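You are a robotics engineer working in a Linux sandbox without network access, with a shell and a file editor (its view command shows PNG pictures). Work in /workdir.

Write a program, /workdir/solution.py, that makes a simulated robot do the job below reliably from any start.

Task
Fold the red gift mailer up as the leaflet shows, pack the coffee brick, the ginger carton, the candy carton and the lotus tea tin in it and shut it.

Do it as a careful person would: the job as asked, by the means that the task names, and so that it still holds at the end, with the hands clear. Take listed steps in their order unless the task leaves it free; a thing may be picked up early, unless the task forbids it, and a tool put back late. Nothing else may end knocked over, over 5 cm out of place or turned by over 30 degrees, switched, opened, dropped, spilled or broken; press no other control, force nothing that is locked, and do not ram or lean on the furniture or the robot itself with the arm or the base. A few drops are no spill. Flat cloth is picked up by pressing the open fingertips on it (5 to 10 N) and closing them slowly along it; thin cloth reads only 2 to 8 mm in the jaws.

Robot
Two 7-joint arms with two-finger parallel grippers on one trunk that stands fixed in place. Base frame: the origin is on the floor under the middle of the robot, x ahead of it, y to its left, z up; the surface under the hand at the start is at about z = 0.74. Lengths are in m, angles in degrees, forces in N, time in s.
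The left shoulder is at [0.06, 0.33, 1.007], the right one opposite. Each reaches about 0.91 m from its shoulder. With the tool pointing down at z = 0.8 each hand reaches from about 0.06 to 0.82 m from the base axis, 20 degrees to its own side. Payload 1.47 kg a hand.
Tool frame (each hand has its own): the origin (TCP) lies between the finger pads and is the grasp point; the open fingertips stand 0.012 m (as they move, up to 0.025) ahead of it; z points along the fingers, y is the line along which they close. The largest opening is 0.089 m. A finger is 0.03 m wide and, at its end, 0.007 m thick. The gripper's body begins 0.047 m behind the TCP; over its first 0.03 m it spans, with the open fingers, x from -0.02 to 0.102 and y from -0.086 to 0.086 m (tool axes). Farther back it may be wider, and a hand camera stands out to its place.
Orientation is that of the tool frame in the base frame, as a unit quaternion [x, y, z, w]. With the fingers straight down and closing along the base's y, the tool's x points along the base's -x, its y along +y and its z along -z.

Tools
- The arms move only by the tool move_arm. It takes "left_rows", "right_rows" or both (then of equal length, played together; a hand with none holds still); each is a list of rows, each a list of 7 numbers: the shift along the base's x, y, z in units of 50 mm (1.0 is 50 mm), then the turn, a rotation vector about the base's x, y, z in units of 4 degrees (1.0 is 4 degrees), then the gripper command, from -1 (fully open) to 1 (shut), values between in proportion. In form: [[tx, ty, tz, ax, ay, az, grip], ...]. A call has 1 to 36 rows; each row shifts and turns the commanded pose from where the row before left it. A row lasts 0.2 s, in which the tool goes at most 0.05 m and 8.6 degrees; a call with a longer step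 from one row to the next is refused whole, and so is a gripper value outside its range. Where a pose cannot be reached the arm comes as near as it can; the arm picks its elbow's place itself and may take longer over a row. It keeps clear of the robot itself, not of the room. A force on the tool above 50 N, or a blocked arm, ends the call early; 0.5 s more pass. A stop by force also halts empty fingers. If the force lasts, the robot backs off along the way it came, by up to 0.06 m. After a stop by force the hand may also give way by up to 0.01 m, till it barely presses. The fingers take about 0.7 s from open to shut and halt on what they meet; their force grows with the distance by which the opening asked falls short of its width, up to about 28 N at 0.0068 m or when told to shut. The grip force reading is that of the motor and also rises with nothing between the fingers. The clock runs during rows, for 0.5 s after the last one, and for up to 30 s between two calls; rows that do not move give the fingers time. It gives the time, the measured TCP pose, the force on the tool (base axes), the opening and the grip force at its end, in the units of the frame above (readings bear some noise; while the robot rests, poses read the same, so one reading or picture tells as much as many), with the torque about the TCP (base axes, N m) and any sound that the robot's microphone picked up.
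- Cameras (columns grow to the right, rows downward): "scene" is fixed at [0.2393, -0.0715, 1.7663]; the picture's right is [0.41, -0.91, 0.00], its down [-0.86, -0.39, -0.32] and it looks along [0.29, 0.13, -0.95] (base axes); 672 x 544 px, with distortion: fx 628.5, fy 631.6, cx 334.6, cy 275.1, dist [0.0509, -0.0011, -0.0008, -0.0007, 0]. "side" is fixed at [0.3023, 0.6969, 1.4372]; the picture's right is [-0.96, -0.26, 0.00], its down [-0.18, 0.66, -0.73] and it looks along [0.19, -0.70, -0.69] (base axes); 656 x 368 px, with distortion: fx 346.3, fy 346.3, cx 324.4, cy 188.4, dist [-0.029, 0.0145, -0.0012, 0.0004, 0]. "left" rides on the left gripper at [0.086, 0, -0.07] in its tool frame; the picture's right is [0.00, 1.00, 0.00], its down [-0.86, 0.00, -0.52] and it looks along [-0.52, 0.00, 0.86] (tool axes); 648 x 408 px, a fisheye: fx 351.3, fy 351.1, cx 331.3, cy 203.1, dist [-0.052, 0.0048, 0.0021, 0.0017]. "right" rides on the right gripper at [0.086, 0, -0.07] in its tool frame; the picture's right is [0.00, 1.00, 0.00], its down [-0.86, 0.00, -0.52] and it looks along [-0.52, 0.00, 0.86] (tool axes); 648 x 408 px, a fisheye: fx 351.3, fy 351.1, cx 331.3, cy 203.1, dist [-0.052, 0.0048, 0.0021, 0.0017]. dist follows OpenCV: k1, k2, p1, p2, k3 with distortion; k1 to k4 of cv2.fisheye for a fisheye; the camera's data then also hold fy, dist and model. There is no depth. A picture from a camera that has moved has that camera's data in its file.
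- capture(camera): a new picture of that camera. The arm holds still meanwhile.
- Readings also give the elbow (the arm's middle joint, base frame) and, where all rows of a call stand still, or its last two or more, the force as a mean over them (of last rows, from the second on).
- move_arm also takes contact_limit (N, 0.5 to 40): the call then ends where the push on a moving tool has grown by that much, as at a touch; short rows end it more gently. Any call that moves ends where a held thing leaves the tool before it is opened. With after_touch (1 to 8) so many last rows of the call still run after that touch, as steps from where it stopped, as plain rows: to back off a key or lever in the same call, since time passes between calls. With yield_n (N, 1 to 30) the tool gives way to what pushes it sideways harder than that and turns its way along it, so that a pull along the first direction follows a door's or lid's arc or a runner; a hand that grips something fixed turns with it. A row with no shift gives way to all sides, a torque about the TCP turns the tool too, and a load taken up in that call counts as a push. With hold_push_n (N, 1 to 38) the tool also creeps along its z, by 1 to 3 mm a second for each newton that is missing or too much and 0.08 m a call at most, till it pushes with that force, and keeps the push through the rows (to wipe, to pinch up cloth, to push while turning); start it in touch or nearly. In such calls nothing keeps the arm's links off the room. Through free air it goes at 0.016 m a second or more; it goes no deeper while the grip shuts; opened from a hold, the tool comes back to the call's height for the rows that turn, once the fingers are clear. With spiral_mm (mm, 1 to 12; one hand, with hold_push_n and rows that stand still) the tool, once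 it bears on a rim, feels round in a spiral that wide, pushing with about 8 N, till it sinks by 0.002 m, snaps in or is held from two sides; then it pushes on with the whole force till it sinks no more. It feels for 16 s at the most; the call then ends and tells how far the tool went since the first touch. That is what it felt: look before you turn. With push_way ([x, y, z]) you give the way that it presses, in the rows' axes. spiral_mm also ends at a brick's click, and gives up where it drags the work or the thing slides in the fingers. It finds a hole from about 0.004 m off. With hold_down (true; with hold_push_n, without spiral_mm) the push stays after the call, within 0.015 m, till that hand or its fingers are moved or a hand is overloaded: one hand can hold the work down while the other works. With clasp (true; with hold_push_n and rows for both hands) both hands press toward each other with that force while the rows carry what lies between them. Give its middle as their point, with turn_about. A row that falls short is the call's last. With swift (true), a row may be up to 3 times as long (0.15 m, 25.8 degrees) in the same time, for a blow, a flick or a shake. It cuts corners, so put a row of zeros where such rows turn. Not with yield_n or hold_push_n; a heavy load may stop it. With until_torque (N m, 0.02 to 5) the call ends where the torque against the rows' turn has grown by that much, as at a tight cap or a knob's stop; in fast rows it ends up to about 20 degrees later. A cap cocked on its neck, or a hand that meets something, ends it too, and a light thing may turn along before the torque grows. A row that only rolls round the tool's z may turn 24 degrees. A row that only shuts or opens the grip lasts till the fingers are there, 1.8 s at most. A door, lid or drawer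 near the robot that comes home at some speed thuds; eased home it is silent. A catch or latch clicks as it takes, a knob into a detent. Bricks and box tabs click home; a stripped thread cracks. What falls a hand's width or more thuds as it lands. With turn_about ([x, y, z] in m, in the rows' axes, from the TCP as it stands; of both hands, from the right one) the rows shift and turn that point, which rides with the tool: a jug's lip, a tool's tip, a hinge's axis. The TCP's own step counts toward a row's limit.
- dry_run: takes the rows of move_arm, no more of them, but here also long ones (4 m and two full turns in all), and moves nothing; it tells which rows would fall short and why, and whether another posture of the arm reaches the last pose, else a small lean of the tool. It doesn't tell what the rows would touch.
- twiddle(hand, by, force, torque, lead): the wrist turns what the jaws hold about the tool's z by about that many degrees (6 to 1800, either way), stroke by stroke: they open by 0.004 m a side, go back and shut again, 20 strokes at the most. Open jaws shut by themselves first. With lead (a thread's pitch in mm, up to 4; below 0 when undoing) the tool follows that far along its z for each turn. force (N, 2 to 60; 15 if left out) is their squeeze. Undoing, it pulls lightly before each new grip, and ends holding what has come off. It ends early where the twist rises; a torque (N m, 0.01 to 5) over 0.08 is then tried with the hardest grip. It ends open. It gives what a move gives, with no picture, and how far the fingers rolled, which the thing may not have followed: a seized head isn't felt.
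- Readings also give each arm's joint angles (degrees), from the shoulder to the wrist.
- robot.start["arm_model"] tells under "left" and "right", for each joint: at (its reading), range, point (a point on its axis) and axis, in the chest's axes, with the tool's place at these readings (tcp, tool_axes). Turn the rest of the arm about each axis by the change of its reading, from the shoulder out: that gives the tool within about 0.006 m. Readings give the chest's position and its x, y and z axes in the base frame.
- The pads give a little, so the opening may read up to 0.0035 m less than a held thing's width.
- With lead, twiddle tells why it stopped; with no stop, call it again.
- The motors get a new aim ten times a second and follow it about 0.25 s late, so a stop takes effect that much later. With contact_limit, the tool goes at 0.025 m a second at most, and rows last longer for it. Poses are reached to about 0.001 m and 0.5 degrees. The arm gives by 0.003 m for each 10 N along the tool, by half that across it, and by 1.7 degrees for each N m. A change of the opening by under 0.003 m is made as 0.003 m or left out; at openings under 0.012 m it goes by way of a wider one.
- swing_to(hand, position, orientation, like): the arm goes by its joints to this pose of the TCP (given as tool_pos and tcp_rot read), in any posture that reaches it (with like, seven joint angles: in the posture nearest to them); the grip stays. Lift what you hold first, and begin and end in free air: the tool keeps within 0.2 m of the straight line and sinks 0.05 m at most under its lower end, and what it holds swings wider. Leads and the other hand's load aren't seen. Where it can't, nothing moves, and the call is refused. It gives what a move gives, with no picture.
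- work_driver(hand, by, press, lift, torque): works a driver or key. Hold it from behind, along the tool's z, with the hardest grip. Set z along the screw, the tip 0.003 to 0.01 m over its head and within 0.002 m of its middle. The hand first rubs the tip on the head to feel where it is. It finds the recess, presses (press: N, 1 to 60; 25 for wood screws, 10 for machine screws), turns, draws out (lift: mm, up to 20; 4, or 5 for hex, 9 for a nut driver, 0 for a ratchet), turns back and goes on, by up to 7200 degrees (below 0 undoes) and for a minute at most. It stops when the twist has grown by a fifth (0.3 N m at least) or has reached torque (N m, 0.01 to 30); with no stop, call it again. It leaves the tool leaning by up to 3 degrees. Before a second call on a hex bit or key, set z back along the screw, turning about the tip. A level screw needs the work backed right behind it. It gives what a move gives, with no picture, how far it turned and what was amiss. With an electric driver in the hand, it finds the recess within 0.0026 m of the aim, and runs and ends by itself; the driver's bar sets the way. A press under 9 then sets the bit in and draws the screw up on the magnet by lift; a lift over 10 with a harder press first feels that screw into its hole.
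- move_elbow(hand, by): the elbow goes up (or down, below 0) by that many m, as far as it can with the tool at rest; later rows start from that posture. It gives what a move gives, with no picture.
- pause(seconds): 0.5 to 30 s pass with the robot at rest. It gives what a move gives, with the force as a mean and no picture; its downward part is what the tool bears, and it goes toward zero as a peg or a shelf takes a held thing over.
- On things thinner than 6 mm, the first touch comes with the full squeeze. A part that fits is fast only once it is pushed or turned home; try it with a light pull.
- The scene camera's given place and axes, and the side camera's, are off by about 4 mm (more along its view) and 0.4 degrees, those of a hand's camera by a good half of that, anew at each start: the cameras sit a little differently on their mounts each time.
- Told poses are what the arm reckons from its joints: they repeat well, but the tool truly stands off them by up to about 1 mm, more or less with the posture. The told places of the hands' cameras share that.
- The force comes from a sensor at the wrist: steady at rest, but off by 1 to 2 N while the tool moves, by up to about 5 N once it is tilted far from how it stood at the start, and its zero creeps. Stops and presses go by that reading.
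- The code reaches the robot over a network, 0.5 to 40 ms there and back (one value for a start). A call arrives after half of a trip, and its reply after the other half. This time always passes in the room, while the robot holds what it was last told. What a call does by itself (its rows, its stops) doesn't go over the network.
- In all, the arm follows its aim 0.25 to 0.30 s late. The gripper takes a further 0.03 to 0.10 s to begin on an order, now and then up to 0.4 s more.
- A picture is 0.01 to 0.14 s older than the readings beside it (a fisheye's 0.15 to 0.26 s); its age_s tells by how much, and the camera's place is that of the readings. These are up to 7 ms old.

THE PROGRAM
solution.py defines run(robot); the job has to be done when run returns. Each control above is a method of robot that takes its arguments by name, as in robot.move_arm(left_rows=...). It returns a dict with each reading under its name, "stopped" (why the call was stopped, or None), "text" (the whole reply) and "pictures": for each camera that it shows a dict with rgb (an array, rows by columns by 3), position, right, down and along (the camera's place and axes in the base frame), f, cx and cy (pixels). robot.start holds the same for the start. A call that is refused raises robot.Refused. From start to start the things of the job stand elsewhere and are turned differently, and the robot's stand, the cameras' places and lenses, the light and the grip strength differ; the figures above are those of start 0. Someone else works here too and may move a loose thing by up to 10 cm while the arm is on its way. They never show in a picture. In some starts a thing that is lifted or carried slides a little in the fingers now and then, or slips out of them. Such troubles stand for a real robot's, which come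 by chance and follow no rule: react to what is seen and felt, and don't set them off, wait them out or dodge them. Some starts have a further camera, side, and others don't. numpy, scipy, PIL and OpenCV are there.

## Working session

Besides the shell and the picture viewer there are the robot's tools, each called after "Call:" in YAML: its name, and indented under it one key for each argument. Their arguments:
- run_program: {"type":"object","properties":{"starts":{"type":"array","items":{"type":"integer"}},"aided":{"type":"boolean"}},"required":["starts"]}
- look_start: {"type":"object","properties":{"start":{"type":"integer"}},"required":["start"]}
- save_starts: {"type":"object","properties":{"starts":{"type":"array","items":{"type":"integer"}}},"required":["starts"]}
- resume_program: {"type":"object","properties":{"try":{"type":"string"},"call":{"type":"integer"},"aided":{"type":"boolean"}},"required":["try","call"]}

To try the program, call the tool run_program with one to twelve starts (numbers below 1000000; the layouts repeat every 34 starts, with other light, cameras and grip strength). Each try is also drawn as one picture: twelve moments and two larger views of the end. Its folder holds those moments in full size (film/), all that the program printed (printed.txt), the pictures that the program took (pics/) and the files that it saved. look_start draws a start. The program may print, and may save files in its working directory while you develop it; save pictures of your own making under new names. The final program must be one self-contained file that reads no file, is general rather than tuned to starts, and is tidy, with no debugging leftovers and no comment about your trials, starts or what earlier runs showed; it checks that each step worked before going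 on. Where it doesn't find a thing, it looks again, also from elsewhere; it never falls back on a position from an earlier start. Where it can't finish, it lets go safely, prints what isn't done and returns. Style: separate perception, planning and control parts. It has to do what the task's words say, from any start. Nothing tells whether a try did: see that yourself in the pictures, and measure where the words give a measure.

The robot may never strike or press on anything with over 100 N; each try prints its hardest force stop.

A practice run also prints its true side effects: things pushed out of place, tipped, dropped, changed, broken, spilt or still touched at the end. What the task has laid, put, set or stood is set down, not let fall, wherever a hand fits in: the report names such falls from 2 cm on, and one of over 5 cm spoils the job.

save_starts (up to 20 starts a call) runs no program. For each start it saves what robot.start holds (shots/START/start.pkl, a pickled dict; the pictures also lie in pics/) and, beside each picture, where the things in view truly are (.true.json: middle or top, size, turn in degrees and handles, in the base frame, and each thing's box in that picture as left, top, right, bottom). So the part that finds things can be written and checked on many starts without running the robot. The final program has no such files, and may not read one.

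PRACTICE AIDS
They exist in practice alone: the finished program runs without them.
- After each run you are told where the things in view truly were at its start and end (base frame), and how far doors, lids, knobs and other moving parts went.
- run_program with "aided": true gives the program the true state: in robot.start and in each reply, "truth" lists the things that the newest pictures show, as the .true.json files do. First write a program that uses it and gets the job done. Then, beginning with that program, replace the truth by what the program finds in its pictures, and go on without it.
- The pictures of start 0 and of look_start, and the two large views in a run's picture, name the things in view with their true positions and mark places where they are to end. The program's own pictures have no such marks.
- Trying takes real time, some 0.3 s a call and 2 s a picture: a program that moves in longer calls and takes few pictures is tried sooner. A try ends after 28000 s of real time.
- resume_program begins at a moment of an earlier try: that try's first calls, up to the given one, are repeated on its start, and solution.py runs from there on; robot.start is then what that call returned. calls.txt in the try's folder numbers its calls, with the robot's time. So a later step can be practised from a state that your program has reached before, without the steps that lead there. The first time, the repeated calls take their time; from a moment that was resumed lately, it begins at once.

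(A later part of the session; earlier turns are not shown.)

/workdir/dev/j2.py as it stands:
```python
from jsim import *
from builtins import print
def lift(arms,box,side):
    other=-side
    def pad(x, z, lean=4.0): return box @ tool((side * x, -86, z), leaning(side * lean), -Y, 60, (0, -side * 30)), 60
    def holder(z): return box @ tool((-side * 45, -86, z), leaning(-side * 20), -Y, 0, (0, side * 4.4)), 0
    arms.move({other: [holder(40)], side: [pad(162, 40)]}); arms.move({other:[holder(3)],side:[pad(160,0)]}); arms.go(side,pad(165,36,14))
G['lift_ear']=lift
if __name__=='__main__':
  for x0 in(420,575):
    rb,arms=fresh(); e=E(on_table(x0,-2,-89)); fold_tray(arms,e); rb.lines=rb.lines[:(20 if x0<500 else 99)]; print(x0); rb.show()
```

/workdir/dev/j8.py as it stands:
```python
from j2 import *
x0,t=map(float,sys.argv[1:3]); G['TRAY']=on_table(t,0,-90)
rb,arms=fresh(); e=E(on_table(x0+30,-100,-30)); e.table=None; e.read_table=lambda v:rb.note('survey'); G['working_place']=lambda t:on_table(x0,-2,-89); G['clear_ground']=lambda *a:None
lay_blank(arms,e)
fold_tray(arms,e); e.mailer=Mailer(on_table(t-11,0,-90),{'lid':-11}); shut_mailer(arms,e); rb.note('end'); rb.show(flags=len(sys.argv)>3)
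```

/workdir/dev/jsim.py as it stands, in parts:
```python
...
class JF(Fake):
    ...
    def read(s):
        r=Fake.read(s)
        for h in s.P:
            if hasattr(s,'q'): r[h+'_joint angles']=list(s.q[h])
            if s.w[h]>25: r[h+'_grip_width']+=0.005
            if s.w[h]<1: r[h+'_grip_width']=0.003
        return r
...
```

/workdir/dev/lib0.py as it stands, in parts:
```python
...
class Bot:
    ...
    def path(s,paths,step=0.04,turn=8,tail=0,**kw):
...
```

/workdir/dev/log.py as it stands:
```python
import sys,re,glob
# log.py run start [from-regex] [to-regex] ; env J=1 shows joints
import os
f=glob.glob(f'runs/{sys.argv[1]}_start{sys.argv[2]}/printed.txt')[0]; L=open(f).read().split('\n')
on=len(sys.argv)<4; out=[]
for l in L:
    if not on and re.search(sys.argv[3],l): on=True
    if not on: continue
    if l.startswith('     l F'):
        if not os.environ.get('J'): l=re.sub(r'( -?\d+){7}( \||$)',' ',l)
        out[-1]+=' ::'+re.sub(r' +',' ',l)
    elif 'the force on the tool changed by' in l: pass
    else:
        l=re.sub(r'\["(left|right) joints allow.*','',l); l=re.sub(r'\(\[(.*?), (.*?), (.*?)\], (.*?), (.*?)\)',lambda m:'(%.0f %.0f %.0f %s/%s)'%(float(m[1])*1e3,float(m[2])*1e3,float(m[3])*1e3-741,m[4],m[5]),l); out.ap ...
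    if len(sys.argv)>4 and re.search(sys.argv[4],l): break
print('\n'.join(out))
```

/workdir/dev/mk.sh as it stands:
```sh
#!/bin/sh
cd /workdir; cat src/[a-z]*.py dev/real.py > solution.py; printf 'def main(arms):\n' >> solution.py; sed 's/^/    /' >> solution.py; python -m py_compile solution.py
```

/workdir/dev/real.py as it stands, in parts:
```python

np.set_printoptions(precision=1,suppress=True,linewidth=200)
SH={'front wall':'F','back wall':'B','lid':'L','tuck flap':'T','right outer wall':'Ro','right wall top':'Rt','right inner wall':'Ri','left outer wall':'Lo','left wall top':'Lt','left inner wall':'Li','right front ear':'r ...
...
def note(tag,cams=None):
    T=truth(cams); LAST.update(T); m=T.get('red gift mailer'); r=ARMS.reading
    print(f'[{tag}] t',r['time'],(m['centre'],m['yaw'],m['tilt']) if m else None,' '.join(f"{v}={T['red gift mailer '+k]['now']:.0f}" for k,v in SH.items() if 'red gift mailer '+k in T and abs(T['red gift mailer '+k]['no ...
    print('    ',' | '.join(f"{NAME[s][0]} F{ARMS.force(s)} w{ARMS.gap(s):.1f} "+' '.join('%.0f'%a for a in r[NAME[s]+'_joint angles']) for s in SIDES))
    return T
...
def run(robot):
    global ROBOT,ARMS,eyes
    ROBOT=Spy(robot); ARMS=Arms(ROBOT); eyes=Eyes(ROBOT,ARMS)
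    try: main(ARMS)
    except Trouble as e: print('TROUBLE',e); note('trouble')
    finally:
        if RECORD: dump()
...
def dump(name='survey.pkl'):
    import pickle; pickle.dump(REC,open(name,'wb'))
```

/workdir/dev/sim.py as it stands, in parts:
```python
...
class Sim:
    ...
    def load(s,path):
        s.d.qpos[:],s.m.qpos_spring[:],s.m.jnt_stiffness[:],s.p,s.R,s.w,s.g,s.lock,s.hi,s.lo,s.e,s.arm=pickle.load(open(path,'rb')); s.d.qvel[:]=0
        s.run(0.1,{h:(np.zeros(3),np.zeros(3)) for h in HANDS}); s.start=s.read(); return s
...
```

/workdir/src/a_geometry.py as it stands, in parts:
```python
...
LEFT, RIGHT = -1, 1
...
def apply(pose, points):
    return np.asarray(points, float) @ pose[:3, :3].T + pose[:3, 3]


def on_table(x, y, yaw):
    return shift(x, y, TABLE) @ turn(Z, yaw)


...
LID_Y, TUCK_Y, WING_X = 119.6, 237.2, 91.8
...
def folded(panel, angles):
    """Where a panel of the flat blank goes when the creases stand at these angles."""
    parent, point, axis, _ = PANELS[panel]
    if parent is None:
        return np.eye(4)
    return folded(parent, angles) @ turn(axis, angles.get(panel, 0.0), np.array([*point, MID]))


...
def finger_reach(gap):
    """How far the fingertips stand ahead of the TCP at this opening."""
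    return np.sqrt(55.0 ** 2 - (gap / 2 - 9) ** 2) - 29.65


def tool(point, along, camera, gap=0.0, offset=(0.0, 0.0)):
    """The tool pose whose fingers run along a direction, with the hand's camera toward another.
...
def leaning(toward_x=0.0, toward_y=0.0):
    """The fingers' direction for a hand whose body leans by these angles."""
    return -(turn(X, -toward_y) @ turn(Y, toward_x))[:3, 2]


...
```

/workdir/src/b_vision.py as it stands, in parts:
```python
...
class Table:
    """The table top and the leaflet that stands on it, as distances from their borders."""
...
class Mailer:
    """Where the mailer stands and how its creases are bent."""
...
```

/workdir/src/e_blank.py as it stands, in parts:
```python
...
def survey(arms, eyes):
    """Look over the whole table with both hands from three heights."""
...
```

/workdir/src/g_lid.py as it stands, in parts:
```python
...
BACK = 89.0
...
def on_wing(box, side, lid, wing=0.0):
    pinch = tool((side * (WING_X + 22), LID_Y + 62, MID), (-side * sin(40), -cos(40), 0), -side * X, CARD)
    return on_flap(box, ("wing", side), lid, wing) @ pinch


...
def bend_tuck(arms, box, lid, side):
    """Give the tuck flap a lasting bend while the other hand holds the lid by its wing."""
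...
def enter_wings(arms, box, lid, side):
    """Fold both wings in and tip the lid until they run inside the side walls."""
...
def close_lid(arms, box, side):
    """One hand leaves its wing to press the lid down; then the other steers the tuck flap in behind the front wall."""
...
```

```bash
cd /workdir && J=1 python dev/log.py 056 17 "tuck left" "tuck pushed"; python dev/log.py 056 12 "." "goal"; grep -n "swing_to\|move_arm" runs/056_start17/calls.txt | tail -22 | cut -c1-200; ls runs/056_start17/pics | tail -32 | tr '\n' ' '
```

```text
[tuck left] t 562.3 (492 2 0 -90.0/0) F=89 B=90 L=-9 T=64 Lo=90 Lt=91 Li=88 lf=90 lb=90 :: l F[-1.2 -0.1 -1.2] w2.9 -58 84 91 108 -50 64 -45 | r F[ 0.2 0.3 -1.4] w29.9 -86 81 112 124 -40 75 -48
[wings pinched] t 566.4 (491 2 1 -90.0/0) L=-9 Ro=90 Rt=92 Ri=87 Lo=90 Lt=91 rb=90 lb=90 :: l F[-1.2 -0.2 -1.4] w2.9 -58 84 91 108 -50 64 -45 | r F[ 0.4 0. -1.4] w2.9 -58 81 89 110 -47 61 -45
[wings in] t 569.5 (491 2 0 -90.0/0) L=-10 T=64 Rt=92 Ri=87 Lt=91 Li=88 rb=90 lb=90 rw=92 lw=92 :: l F[ 0.8 -2.6 3.5] w2.9 -48 31 83 130 -79 46 88 | r F[-0.2 0.7 -2. ] w3.1 -45 24 79 130 -75 40 89
[lid tipped] t 572.1 (493 2 0 -91.0/0) Ro=90 Rt=92 Ri=87 Lo=90 Lt=91 Li=88 rf=90 lf=90 rw=92 lw=92 :: l F[ 3.2 -3.7 2.3] w2.9 -8 36 56 152 -140 99 156 | r F[-0.9 -0.4 -0.1] w3.1 -4 35 54 151 -136 99 158
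 miss right 581.9 [ 2.3 -1.1 5. ] F 5.8 
[presser on] t 581.9 (492 3 0 -91.0/0) B=91 L=41 T=64 Lo=90 Lt=91 Li=88 lf=90 lb=90 rw=87 lw=92 :: l F[ 1.2 -3.2 1.7] w2.9 -8 37 55 153 -140 100 157 | r F[4.4 0.2 3.7] w50.4 50 32 -21 94 20 62 20
[lid half] t 596.7 (454 -6 0 -75.0/0) F=90 B=91 L=23 T=63 Rt=92 Ri=87 Lt=91 rb=90 rw=50 lw=53 :: l F[ 1.4 -1.5 0.9] w0.0 -44 15 100 141 -77 45 22 | r F[2. 0.1 1. ] w49.9 50 31 -21 96 20 59 21
[tuck pushed] t 599.4 (453 -7 0 -76.0/0) F=90 B=91 L=13 T=102 Lo=90 Lt=91 Li=88 lf=90 rw=50 lw=53
 see blank [459.9 -70.8 -56.6] err [-0.1 0.2 -0.6] n 1408 1.00
 see coffee brick [492.8 304.9 22.5] err [ 0.8 -0.1 -0.5] n 229 0.91 like 0.98
 see ginger carton [365.3 209.7 21.6] err [ 1.3 0.7 -0.4] n 167 0.83 like 0.92
 see candy carton [ 982.6 -100.7 -32.2] err [685.6 284.3 80.8] n 4 1.00 like 1.00
 see lotus tea tin [ 498.6 -375.5 0. ] err [-0.4 1.5 0. ] n 190 0.83 like 0.97
goal [420. 0.]
463:463 563.9 s move_arm
464:464 565.1 s move_arm
465:465 566.4 s move_arm
467:467 569.5 s move_arm
469:469 572.1 s move_arm
472:472 573.5 s move_arm
473:473 580.3 s move_arm
474:474 581.9 s move_arm
477:477 583.2 s move_arm
478:478 585.8 s move_arm
479:479 588.8 s move_arm
480:480 593.0 s swing_to
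481:481 594.7 s move_arm
482:482 596.7 s move_arm
485:485 599.4 s move_arm
488:488 601.2 s move_arm
491:491 603.1 s move_arm
494:494 605.5 s move_arm
497:497 606.8 s move_arm
498:498 608.2 s move_arm
502:502 613.8 s move_arm
505:505 617.8 s move_arm
518_scene.json 518_scene.png 520_side.json 520_side.png 521_scene.json 521_scene.png 523_side.json 523_side.png 524_scene.json 524_scene.png 526_side.json 526_side.png 527_scene.json 527_scene.png 531_side.json 531_side.png 532_scene.json 532_scene.png 534_side.json 534_side.png 535_scene.json 535_scene.png 537_left.json 537_left.png 538_right.json 538_right.png 539_scene.json 539_scene.png 540_side.json 540_side.png 541_scene.json 541_scene.png 
```

View /workdir/runs/056_start3/film.png

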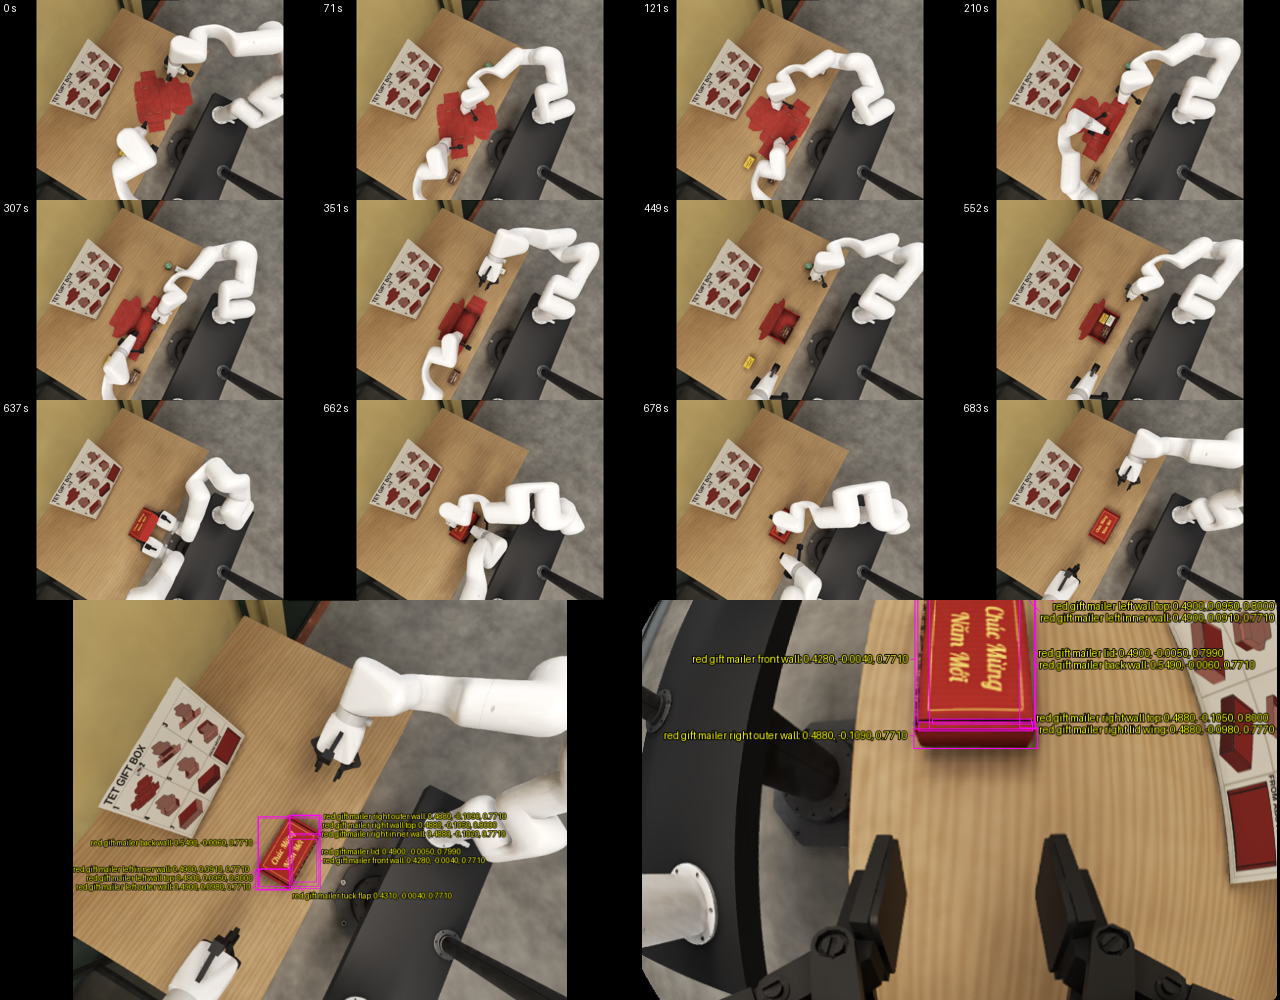

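```bash
cd /workdir && sed -n '470,486p' runs/056_start17/calls.txt; ls runs/056_start17/pics/*.png | tail -30 | xargs -n1 basename | tr '\n' ' '; python - <<'EOF'
import glob,cv2,numpy as np
fs=sorted(glob.glob('runs/056_start17/pics/*.png'))
fs=[f for f in fs if 500<=int(f.split('/')[-1][:3])<=512]
print(fs)
ims=[cv2.resize(cv2.imread(f),(640,480)) for f in fs][:6]
ims+=[ims[0]*0]*(-len(ims)%3)
cv2.imwrite('view/c.png',np.vstack([np.hstack(ims[i:i+3]) for i in range(0,len(ims),3)]))
EOF
```

```text
470 572.1 s capture
471 572.2 s capture
472 573.5 s move_arm
473 580.3 s move_arm
474 581.9 s move_arm
475 582.0 s capture
476 582.0 s capture
477 583.2 s move_arm
478 585.8 s move_arm
479 588.8 s move_arm
480 593.0 s swing_to
481 594.7 s move_arm
482 596.7 s move_arm
483 596.7 s capture
484 596.8 s capture
485 599.4 s move_arm
486 599.4 s capture
469_right.png 470_scene.png 480_side.png 483_side.png 493_side.png 497_side.png 499_side.png 501_side.png 502_scene.png 506_side.png 507_scene.png 514_side.png 515_scene.png 517_side.png 518_scene.png 520_side.png 521_scene.png 523_side.png 524_scene.png 526_side.png 527_scene.png 531_side.png 532_scene.png 534_side.png 535_scene.png 537_left.png 538_right.png 539_scene.png 540_side.png 541_scene.png ['runs/056_start17/pics/501_side.png', 'runs/056_start17/pics/502_scene.png', 'runs/056_start17/pics/506_side.png', 'runs/056_start17/pics/507_scene.png']
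```

View /workdir/view/c.png

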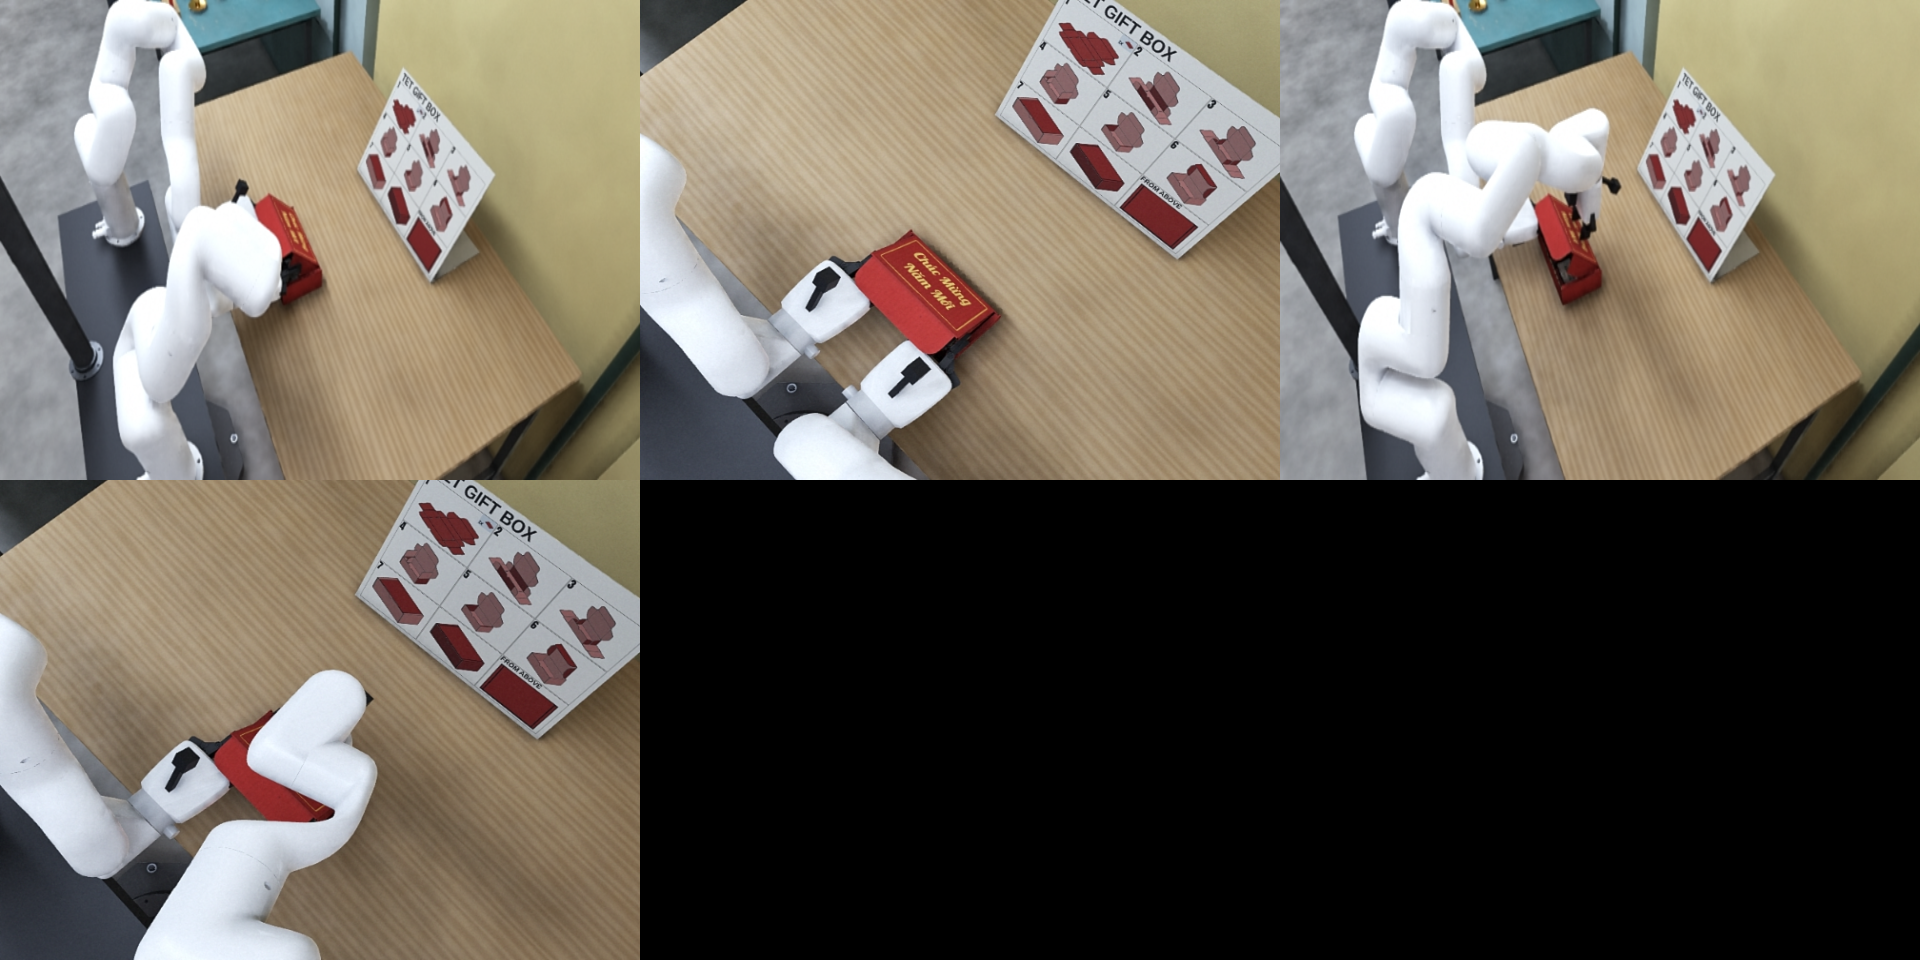

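```bash
cd /workdir && cat dev/kin.py && python dev/log.py 056 17 "put lotus" "tuck pinched" && grep -n "" runs/056_start17/calls.txt | sed -n '432,447p'
```

```text
"""Kinematic stand-in: integrates rows, logs hand poses."""
import sys,glob; sys.path.insert(0,'/workdir/dev')
import numpy as np
exec(''.join(open(f).read() for f in sorted(glob.glob('/workdir/src/[a-z]*.py'))))
def note(*a,**k): LOG.append(a[0])
LOG=[]
class Fake:
    def __init__(s):
        s.P={h:tool((420,y,1050),-Z,-X) for h,y in(('left',250),('right',-250))}; s.w={h:88.8 for h in s.P}; s.n=0; s.t=0; s.start=s.read()
    def read(s):
        r={'stopped':None,'time':s.t,'text':''}
        for h,p in s.P.items(): r.update({h+'_tool_pos':p[:3,3]/1e3,h+'_tcp_rot':Rotation.from_matrix(p[:3,:3]).as_quat(),h+'_grip_width':s.w[h]/1e3,h+'_wrist_force':[0,0,0]})
        return r
    def move_arm(s,**k):
        hs=[h for h in s.P if h+'_rows' in k]
        for i in range(len(k[hs[0]+'_rows'])):
            for h in hs:
                r=np.array(k[h+'_rows'][i]); s.P[h]=s.P[h].copy(); s.P[h][:3,3]+=r[:3]*50; s.P[h][:3,:3]=Rotation.from_rotvec(np.radians(r[3:6]*4)).as_matrix()@s.P[h][:3,:3]; s.w[h]=(1-r[6])*44.4
            LOG.append({h:(s.P[h],s.w[h]) for h in s.P}); s.t+=.2
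        s.t+=.5; return s.read()
    def pause(s,seconds): s.t+=seconds+.5; return s.read()
    def swing_to(s,hand,position,orientation,like):
        p=shift(*np.multiply(position,1e3)); p[:3,:3]=Rotation.from_quat(orientation).as_matrix(); s.P[hand]=p; s.t+=3; return s.read()
def hull(w):
    t=finger_reach(w); B=[(-15,15,w/2,w/2+7,t-37,t),(-8,8,w/2,w/2+13,t-40,t-9),(-14,14,w/2,w/2+17,t-53,t-38),(-14,14,0,w/2+32,t-67,t-52),(-7,7,0,np.interp(w,[0,44.5,89],[53,73,87]),-72,-40),(-23,29,0,52,-60,-47),(-37,37,0,45,-150,-100),(-55,-30,0,20,-122,-82),(70,103,0,16,-97,-63),(-45,45,0,45,-300,-150)]
    return np.array([(x,s*y,z) for x0,x1,y0,y1,z0,z1 in B for x in(x0,x1) for y in(y0,y1) for z in(z0,z1) for s in(-1,1)])
[put lotus tea tin] t 513.1 (489 2 0 -90.0/0) F=89 B=89 L=-9 Rt=92 Lo=90 Lt=91 Li=88 lf=90 :: l F[-0.6 -0.7 -0.5] w76.4 r F[ 0.5 0.1 -1.1] w56.4 
 see mailer [489.9 1.9 -90.4] err [ 0.9 -0.1 -0.4] L=-8(?) T=1(0) lw=2(0) rw=1(1) n 387 0.87
[tuck pinched] t 539.2 (491 2 1 -90.0/0) L=-9 Rt=92 Lo=90 Lt=91 Li=88 lf=90 lb=90
432:432 513.1 s move_arm
433:433 513.1 s capture
434:434 515.7 s move_arm
435:435 518.5 s move_arm
436:436 519.6 s swing_to
437:437 520.5 s swing_to
438:438 520.6 s capture
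439:439 520.6 s capture
440:440 520.7 s capture
441:441 523.1 s move_arm
442:442 525.1 s move_arm
443:443 526.5 s move_arm
444:444 529.5 s move_arm
445:445 532.3 s swing_to
446:446 535.7 s move_arm
447:447 536.7 s move_arm
```

```bash
cd /workdir && cat > dev/clear.py <<'EOF'
"""Clearance between two hands' hulls."""
from kin import *
from scipy.spatial import cKDTree
def dense(w):
    t=finger_reach(w); B=[(-15,15,w/2,w/2+7,t-37,t),(-8,8,w/2,w/2+13,t-40,t-9),(-14,14,w/2,w/2+17,t-53,t-38),(-14,14,0,w/2+32,t-67,t-52),(-7,7,0,np.interp(w,[0,44.5,89],[53,73,87]),-72,-40),(-23,29,0,52,-60,-47),(-37,37,0,45,-150,-100),(-55,-30,0,20,-122,-82),(70,103,0,16,-97,-63),(-45,45,0,45,-300,-150),(0,80,0,8,-110,-90)]
    g=lambda a,b:np.linspace(a,b,max(2,int(abs(b-a)/7)+1))
    return np.concatenate([np.stack(np.meshgrid(g(x0,x1),s*g(y0,y1),g(z0,z1)),-1).reshape(-1,3) for x0,x1,y0,y1,z0,z1 in B for s in(-1,1)])
def clearance(a,b):
    A,B=apply(a[0],dense(a[1])),apply(b[0],dense(b[1])); d,i=cKDTree(A).query(B); k=d.argmin()
    return round(d[k]),dense(a[1])[i[k]].round(),dense(b[1])[k].round()
EOF
cd dev && python - <<'EOF'
from clear import *
box=np.eye(4); side=1
def presser(lid,lx,ly,gap=0,out=117.6,off=-5,clear=0):
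    spot = apply(folded("lid", {"back": BACK, "lid": lid}), (0, LID_Y + out, -clear))
    return tool(spot, leaning(side*lx,ly), Y, gap, (off, 0)), gap
def guide(lid, tuck, along=38.0,lx=0,ly=-38):
    spot = apply(folded("tuck", {"back": BACK, "lid": lid, "tuck": tuck}), (0, TUCK_Y + along, 0))
    return tool(spot + (0, -5, -4), leaning(lx, ly), side * X, 0), 0
print('old',[clearance(presser(a,4,7,50,48,-15),guide(*g))[0] for a,g in ((58,(54,40)),(58,(54,114)),(82,(70,107,28)))])
for lx,ly,gap in((0,20,0),(15,20,0),(15,10,0),(0,20,50),(0,10,50),(20,15,0)):
  for glx,gly in((0,-38),(-15,-38),(0,-48)):
    print(lx,ly,gap,glx,gly,[clearance(presser(a,lx,ly,gap),guide(*g,lx=glx,ly=gly))[0] for a,g in ((54,(54,50,38)),(54,(54,80,38)),(54,(54,114,38)),(72,(70,107,28)))], 'wing',clearance(presser(44,lx,ly,gap),(on_wing(box,-1,44,92),3))[0])
EOF
```

```text
old [70, 46, 48]
0 20 0 0 -38 [29, 27, 17, 6] wing 52
0 20 0 -15 -38 [28, 27, 17, 6] wing 52
0 20 0 0 -48 [31, 29, 24, 10] wing 52
15 20 0 0 -38 [29, 26, 16, 4] wing 54
15 20 0 -15 -38 [28, 26, 17, 5] wing 54
15 20 0 0 -48 [30, 28, 23, 9] wing 54
15 10 0 0 -38 [29, 25, 11, 3] wing 52
15 10 0 -15 -38 [27, 25, 12, 4] wing 52
15 10 0 0 -48 [29, 27, 22, 8] wing 52
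0 20 50 0 -38 [32, 32, 20, 15] wing 42
0 20 50 -15 -38 [31, 30, 13, 6] wing 42
0 20 50 0 -48 [32, 34, 27, 19] wing 42
0 10 50 0 -38 [31, 31, 18, 6] wing 41
0 10 50 -15 -38 [30, 29, 8, 4] wing 41
0 10 50 0 -48 [32, 33, 26, 17] wing 41
20 15 0 0 -38 [29, 25, 13, 3] wing 53
20 15 0 -15 -38 [28, 25, 16, 5] wing 53
20 15 0 0 -48 [30, 27, 22, 8] wing 53
```

```bash
cd /workdir && python - <<'EOF'
p='dev/real.py'; s=open(p).read()
s=s.replace("np.set_printoptions(","""import builtins,pickle
LOGF=open('log.txt','w')
def print(*a,**k): builtins.print(*a,file=LOGF,flush=True)
def keep(tag):
    pickle.dump(dict(mounts=eyes.mounts,box=eyes.mailer.box,angles=eyes.mailer.angles,goods=eyes.goods,table=vars(eyes.table),asked=ARMS.asked,aim=ARMS.aim),open(tag+'.pkl','wb')); print('KEPT',tag,ARMS.reading['time'])
def restore(path):
    d=pickle.load(open('/workdir/runs/'+path+'.pkl','rb')); eyes.mounts=d['mounts']; eyes.mailer=Mailer(d['box'],d['angles']); eyes.goods=d['goods']; eyes.table=Table.__new__(Table); vars(eyes.table).update(d['table']); ARMS.asked=d['asked']; ARMS.aim=d['aim']
np.set_printoptions(""",1)
s=s.replace("except Trouble as e: print('TROUBLE',e); note('trouble')","except Trouble as e: print('TROUBLE',e); builtins.print('TROUBLE',e); note('trouble')")
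open(p,'w').write(s)
p='dev/log.py'; s=open(p).read()
s=s.replace("f=glob.glob(f'runs/{sys.argv[1]}_start{sys.argv[2]}/printed.txt')[0]","f=(glob.glob(f'runs/{sys.argv[1]}_*start{sys.argv[2]}/log.txt')+glob.glob(f'runs/{sys.argv[1]}_*start{sys.argv[2]}/printed.txt'))[0]")
open(p,'w').write(s)
EOF
sh dev/mk.sh <<'EOF'
import os; print(os.getcwd(), os.path.exists('/workdir/runs/056_start17/survey.pkl'))
box=on_table(489.9,1.9,-90.4); lid=-8
bend_tuck(arms, box, lid, RIGHT)
enter_wings(arms, box, lid, RIGHT)
play=arms._play
def spy(rows,**k):
    r=play(rows,**k); note('call',['side','scene']); return r
arms._play=spy
close_lid(arms, box, RIGHT)
EOF
```

```text
(no output)
```

Call:
resume_program:
  try: "056_start17"
  call: 440
  aided: true

```text
start 17: the program ran to its end; ended at 616 s after 100 calls; force stops 0; side effects: none; picture: runs/057_start17/film.png
truly, at the start (base frame, m): red gift mailer middle [0.642, -0.044, 0.741], turned 89.0 degrees; coffee brick middle [0.385, 0.282, 0.753], turned -152.0 degrees; red gift mailer inside top [0.638, -0.043, 0.743], turned 89.0 degrees; ginger carton middle [0.601, 0.307, 0.752], turned -127.0 degrees; candy carton middle [0.384, -0.369, 0.751], turned -85.0 degrees; lotus tea tin middle [0.582, -0.35, 0.753], turned 77.0 degrees; red gift mailer right lid wing middle [0.466, 0.075, 0.741], turned to 0.0 degrees (shut 90.0, open 0.0); red gift mailer left lid wing middle [0.46, -0.153, 0.741], turned to 0.0 degrees (shut 90.0, open 0.0); red gift mailer right back ear middle [0.557, 0.085, 0.741], turned to 0.0 degrees (shut 90.0, open 0.0); red gift mailer left back ear middle [0.55, -0.168, 0.741], turned to 0.0 degrees (shut 90.0, open 0.0); red gift mailer lid middle [0.464,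 -0.039, 0.741], turned to -0.0 degrees (shut 90.0, open 0.0); red gift mailer tuck flap middle [0.379, -0.037, 0.741], turned to -0.0 degrees (shut 90.0, open 0.0); red gift mailer right inner wall middle [0.648, 0.155, 0.741], turned to 0.0 degrees (shut 90.0, open 0.0); red gift mailer right wall top middle [0.647, 0.122, 0.741], turned to 0.0 degrees (shut 90.0, open 0.0); red gift mailer right outer wall middle [0.646, 0.089, 0.741], turned to -0.0 degrees (shut 90.0, open 0.0); red gift mailer back wall middle [0.552, -0.041, 0.741], turned to -0.0 degrees (shut 90.0, open 0.0)
truly, at the end (base frame, m): red gift mailer middle [0.489, 0.004, 0.741], turned -91.0 degrees; coffee brick middle [0.464, 0.04, 0.756], turned -91.0 degrees; red gift mailer inside top [0.493, 0.004, 0.743], turned -91.0 degrees; ginger carton middle [0.521, -0.036, 0.755], turned 89.0 degrees; candy carton middle [0.469, -0.041, 0.754], turned -91.0 degrees; lotus tea tin middle [0.519, 0.051, 0.756], turned 135.0 degrees; red gift mailer lid middle [0.49, 0.004, 0.798], turned to 91.0 degrees (shut 90.0, open 0.0); red gift mailer tuck flap middle [0.432, 0.005, 0.77], turned to 88.5 degrees (shut 90.0, open 0.0); red gift mailer front wall middle [0.429, 0.005, 0.771], turned to 89.4 degrees (shut 90.0, open 0.0); red gift mailer right wall top middle [0.487, -0.096, 0.8], turned to 92.2 degrees (shut 90.0, open 0.0); red gift mailer left wall top middle [0.492, 0.104, 0.8], turned to 91.3 degrees (shut 90.0, open 0.0); red gift mailer back wall middle [0.549, 0.002, 0.771], turned to 91.0 degrees (shut 90.0, open 0.0); red gift mailer right lid wing middle [0.487, -0.088, 0.777], turned to 88.9 degrees (shut 90.0, open 0.0); red gift mailer left lid wing middle [0.492, 0.096, 0.777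], turned to 88.9 degrees (shut 90.0, open 0.0); red gift mailer right inner wall middle [0.487, -0.092, 0.771], turned to 87.1 degrees (shut 90.0, open 0.0); red gift mailer right front ear middle [0.453, -0.095, 0.77], turned to 89.5 degrees (shut 90.0, open 0.0)
truly, parts that move: red gift mailer right lid wing turns from 90 (shut) to 0 (open) degrees: 0 at the start, -0.3 to 92 on the way, 88.9 at the end; red gift mailer left lid wing turns from 90 (shut) to 0 (open) degrees: 0 at the start, -0.3 to 92 on the way, 88.9 at the end; red gift mailer right back ear turns from 90 (shut) to 0 (open) degrees: 0 at the start, -4.9 to 151 on the way, 89.5 at the end; red gift mailer left back ear turns from 90 (shut) to 0 (open) degrees: 0 at the start, -1 to 153.3 on the way, 89.5 at the end; red gift mailer lid turns from 90 (shut) to 0 (open) degrees: -0 at the start, -27.6 to 91 on the way, 91 at the end; red gift mailer tuck flap turns from 90 (shut) to 0 (open) degrees: -0 at the start, -0 to 115 on the way, 88.5 at the end; red gift mailer right inner wall turns from 90 (shut) to 0 (open) degrees: 0 at the start, 0 to 110.4 on the way, 87.1 at the end; red gift mailer right wall top turns from 90 (shut) to 0 (open) degrees: 0 at the start, 0 to 97.7 on the way, 92.2 at the end
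```

```bash
cd /workdir && ls runs/057_start17 && head -1 runs/057_start17/log.txt && python dev/log.py 057 17 "lid tipped" "tuck pushed" | cut -c1-170
```

```text
calls.txt
film
film.png
log.txt
pics
printed.txt
solution.py
survey.pkl
/workdir/runs/057_start17 True
[lid tipped] t 573.6 (493 2 0 -90.0/0) Ro=90 Rt=92 Ri=87 Lo=90 Lt=91 Li=88 rf=90 lf=90 rw=92 lw=92 :: l F[ 1.6 -2.9 -0.9] w2.9 r F[0.9 0.3 1.8] w3.1 
[call] t 574.9 (493 2 0 -90.0/0) Ro=90 Rt=92 Ri=87 Lo=90 Lt=91 Li=88 rf=90 lf=90 rw=87 lw=92 :: l F[ 2.1 -3.1 0.9] w2.9 r F[-0.1 -0.1 -0.3] w23.9 
[call] t 581.1 (493 3 0 -90.0/0) F=90 B=91 L=41 T=64 Lo=90 Lt=91 Li=88 lf=90 lb=90 lw=92 :: l F[ 1.5 -3.5 1.6] w2.9 r F[ 0.3 0.8 -0.9] w49.9 
[call] t 582.8 (491 3 0 -91.0/0) B=91 L=41 T=64 Lo=90 Lt=91 Li=88 lf=90 lb=90 rw=87 lw=92 :: l F[ 0.2 -2.4 0.8] w2.9 r F[ 3.7 -0.1 3. ] w50.4 
 miss right 582.8 [ 2. -0.5 4.7] F 4.8 
[presser on] t 582.8 (491 3 0 -91.0/0) B=91 L=41 T=64 Lo=90 Lt=91 Li=88 lf=90 lb=90 rw=87 lw=92 :: l F[ 0.2 -2.4 0.8] w2.9 r F[ 3.7 -0.1 3. ] w50.4 
[call] t 584.4 (491 3 0 -91.0/0) B=91 L=41 T=64 Lo=90 Lt=91 Li=88 lf=90 lb=90 rw=87 lw=87 :: l F[ 1.6 -2.9 -0.1] w23.9 r F[ 3.1 -0.2 3.2] w50.4 
[call] t 586.3 (491 3 0 -91.0/0) B=91 L=41 T=64 Rt=92 Lo=90 Lt=91 lf=90 rb=90 rw=87 lw=87 :: l F[ 2.2 -3.3 -0.1] w23.9 r F[ 2.3 -0.5 3.4] w50.4 
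[call] t 589.4 (490 3 0 -91.0/0) B=91 L=41 T=64 Rt=92 Ri=87 Lt=91 rb=90 lb=90 rw=87 lw=87 :: l F[ 1.6 -1.2 0.5] w23.9 r F[ 1.7 -0.2 3.5] w49.9 
[call] t 595.2 (489 3 0 -91.0/0) F=90 B=91 L=41 T=64 Rt=92 Lt=91 rb=90 lb=90 rw=87 lw=87 :: l F[ 2.1 -1.1 0.4] w0.0 r F[1.8 0.3 3.2] w49.9 
[call] t 596.5 (489 3 0 -91.0/0) F=90 B=91 L=47 T=64 Rt=92 Lt=91 rb=90 lb=90 rw=88 lw=88 :: l F[ 1.7 -1.1 0.5] w0.0 r F[ 2.1 -0.8 5.6] w50.4 
[lid half] t 596.5 (489 3 0 -91.0/0) F=90 B=91 L=48 T=64 Rt=92 Lt=91 rb=90 lb=90 rw=88 lw=88 :: l F[ 1.7 -1.1 0.5] w0.0 r F[ 2.1 -0.8 5.6] w50.4 
[call] t 599.2 (489 3 0 -91.0/0) F=90 B=91 L=51 T=115 Rt=92 Lt=91 rf=90 rb=90 rw=88 lw=88 :: l F[-1.9 -2.2 1.4] w0.0 r F[1.1 0. 3.9] w50.4 
[tuck pushed] t 599.2 (489 3 0 -91.0/0) F=90 B=91 L=51 T=115 Rt=92 Lt=91 rf=90 rb=90 rw=88 lw=88
```

```bash
cd /workdir && J=1 python dev/log.py 057 17 "presser on" "lid half" | grep -o "t [0-9.]*\|l F.*| r" | paste - - ; python dev/j8.py 500 500 | tail -32 | cut -c1-170; python -c "
import sys; sys.path.insert(0,'dev'); import arm; print(arm.Arm('left').rg)"
```

```text
t 582.8	l F[ 0.2 -2.4 0.8] w2.9 -8 36 56 153 -139 99 156 | r
t 584.4	l F[ 1.6 -2.9 -0.1] w23.9 -8 37 56 152 -139 99 156 | r
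t 586.3	l F[ 2.2 -3.3 -0.1] w23.9 -22 5 65 168 -135 79 171 | r
t 589.4	l F[ 1.6 -1.2 0.5] w23.9 -30 -27 43 140 -159 -23 89 | r
t 595.2	l F[ 2.1 -1.1 0.4] w0.0 -46 12 101 141 -75 43 22 | r
t 596.5	l F[ 1.7 -1.1 0.5] w0.0 -46 12 102 141 -75 43 22 | r
t 596.5	
seated 44      l        -43         71     88..92        118   -75..-72     80..83       -106 s136
   swing l [ -83   87  122  136  -52   90 -120] -> [ -92   73  121  138  -43   79 -128] off line 2 hand x 294..453 |y|>195 z>227
   swing r [ -80   91  123  136  -55   94 -117] -> [ -92   73  121  138  -43   79 -128] off line 4 hand x 292..453 |y|>182 z>221
tray           l   -92..-43     71..87    92..122   118..138   -72..-43     79..90 -128..-106 s136
tray           r   -92..-43     73..91    93..123   117..138   -76..-43     79..94 -128..-105 s138
   swing l [-95  57 108 126 -17  64 -67] -> [-79  94 117 122 -51  85 -40] off line 19 hand x 414..532 |y|>199 z>250
   swing r [-95  57 108 126 -17  64 -67] -> [-79  94 117 122 -51  85 -40] off line 19 hand x 401..545 |y|>199 z>250
   swing r [-81  49 111 107 -45  94  36] -> [-10  -6  10 111   1  75  -1] off line 138 hand x 454..635 |y|>196 z>143
tuck pinched   l   -95..-55     57..95    98..119   100..136   -59..-17     64..85  -123..-39 s119
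tuck pinched   r    -95..-8     -6..94     6..119    83..136    -53..71    64..100   -123..66 s100
tuck over      r    -12..-8     15..26     13..16   110..133    73..109     63..79    -80..54 s129
   swing r [-15  -6  14 111   2  75  -1] -> [-80  51 112 107 -46  95  37] off line 135 hand x 454..634 |y|>196 z>146
   swing r [-79  95 118 122 -52  86 -40] -> [-79  94 117 122 -51  85 -40] off line 0 hand x 413..545 |y|>207 z>250
tuck left      r   -84..-10     -6..95     6..119   107..135   -53..109     64..95    -70..37 s113
wings pinched  r   -74..-55     92..95    98..113   100..118   -59..-52     75..83   -41..-39 s119
wings in       l   -65..-47     60..94     94..97   110..132   -94..-63     55..72    -29..88 s125
wings in       r   -65..-47     60..94     94..97   110..132   -94..-63     55..72    -29..88 s125
lid tipped     l   -50..-18     46..58     63..94   132..154  -148..-98    71..108    94..147 s 92
lid tipped     r   -50..-18     46..58     63..94   132..154  -148..-98    71..108    94..147 s 92
presser on     r   -83..-15     36..62    65..108    80..171  -150..-47    55..117    51..150 s 51
   swing l [-130   42  148  163  -70   34  -17] -> [-85  85 122 162 -95  87 -11] off line 32 hand x 184..451 |y|>117 z>171
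lid half       l  -134..-15     33..85    65..148   140..174  -154..-70    21..117   -17..150 s 48 LIMIT4
lid half       r        -20         62         77         92        -54         76         64 s105
tuck pushed    l        -31         60     92..99   137..139 -105..-100     83..86         23 s132
tuck in        l        -29         62         89        137       -108         83     23..26 s136
tuck in        r        -22         61         76     95..99   -57..-55     71..75     65..67 s107
guide off      l   -71..-27     61..72    91..120   141..160  -105..-95         84      6..28 s113
pressed        r        -22         62         75         99        -58         70         68 s112
pressed front  r   -27..-22     58..61     77..80    99..110        -58     68..72     67..73 s111
shut           r        -28         56     82..85        107   -55..-53     71..74         71 s115
end            l   -82..-75     77..98        119   122..159   -93..-54     80..89    -38..-0 s117
end            r   -79..-36     56..94    89..118   112..130   -61..-51     69..85    -40..64 s119
[[-175.  175.]
 [-116.  118.]
 [-175.  175.]
 [  -3.  181.]
 [-175.  175.]
 [ -95.  178.]
 [-175.  175.]]
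```

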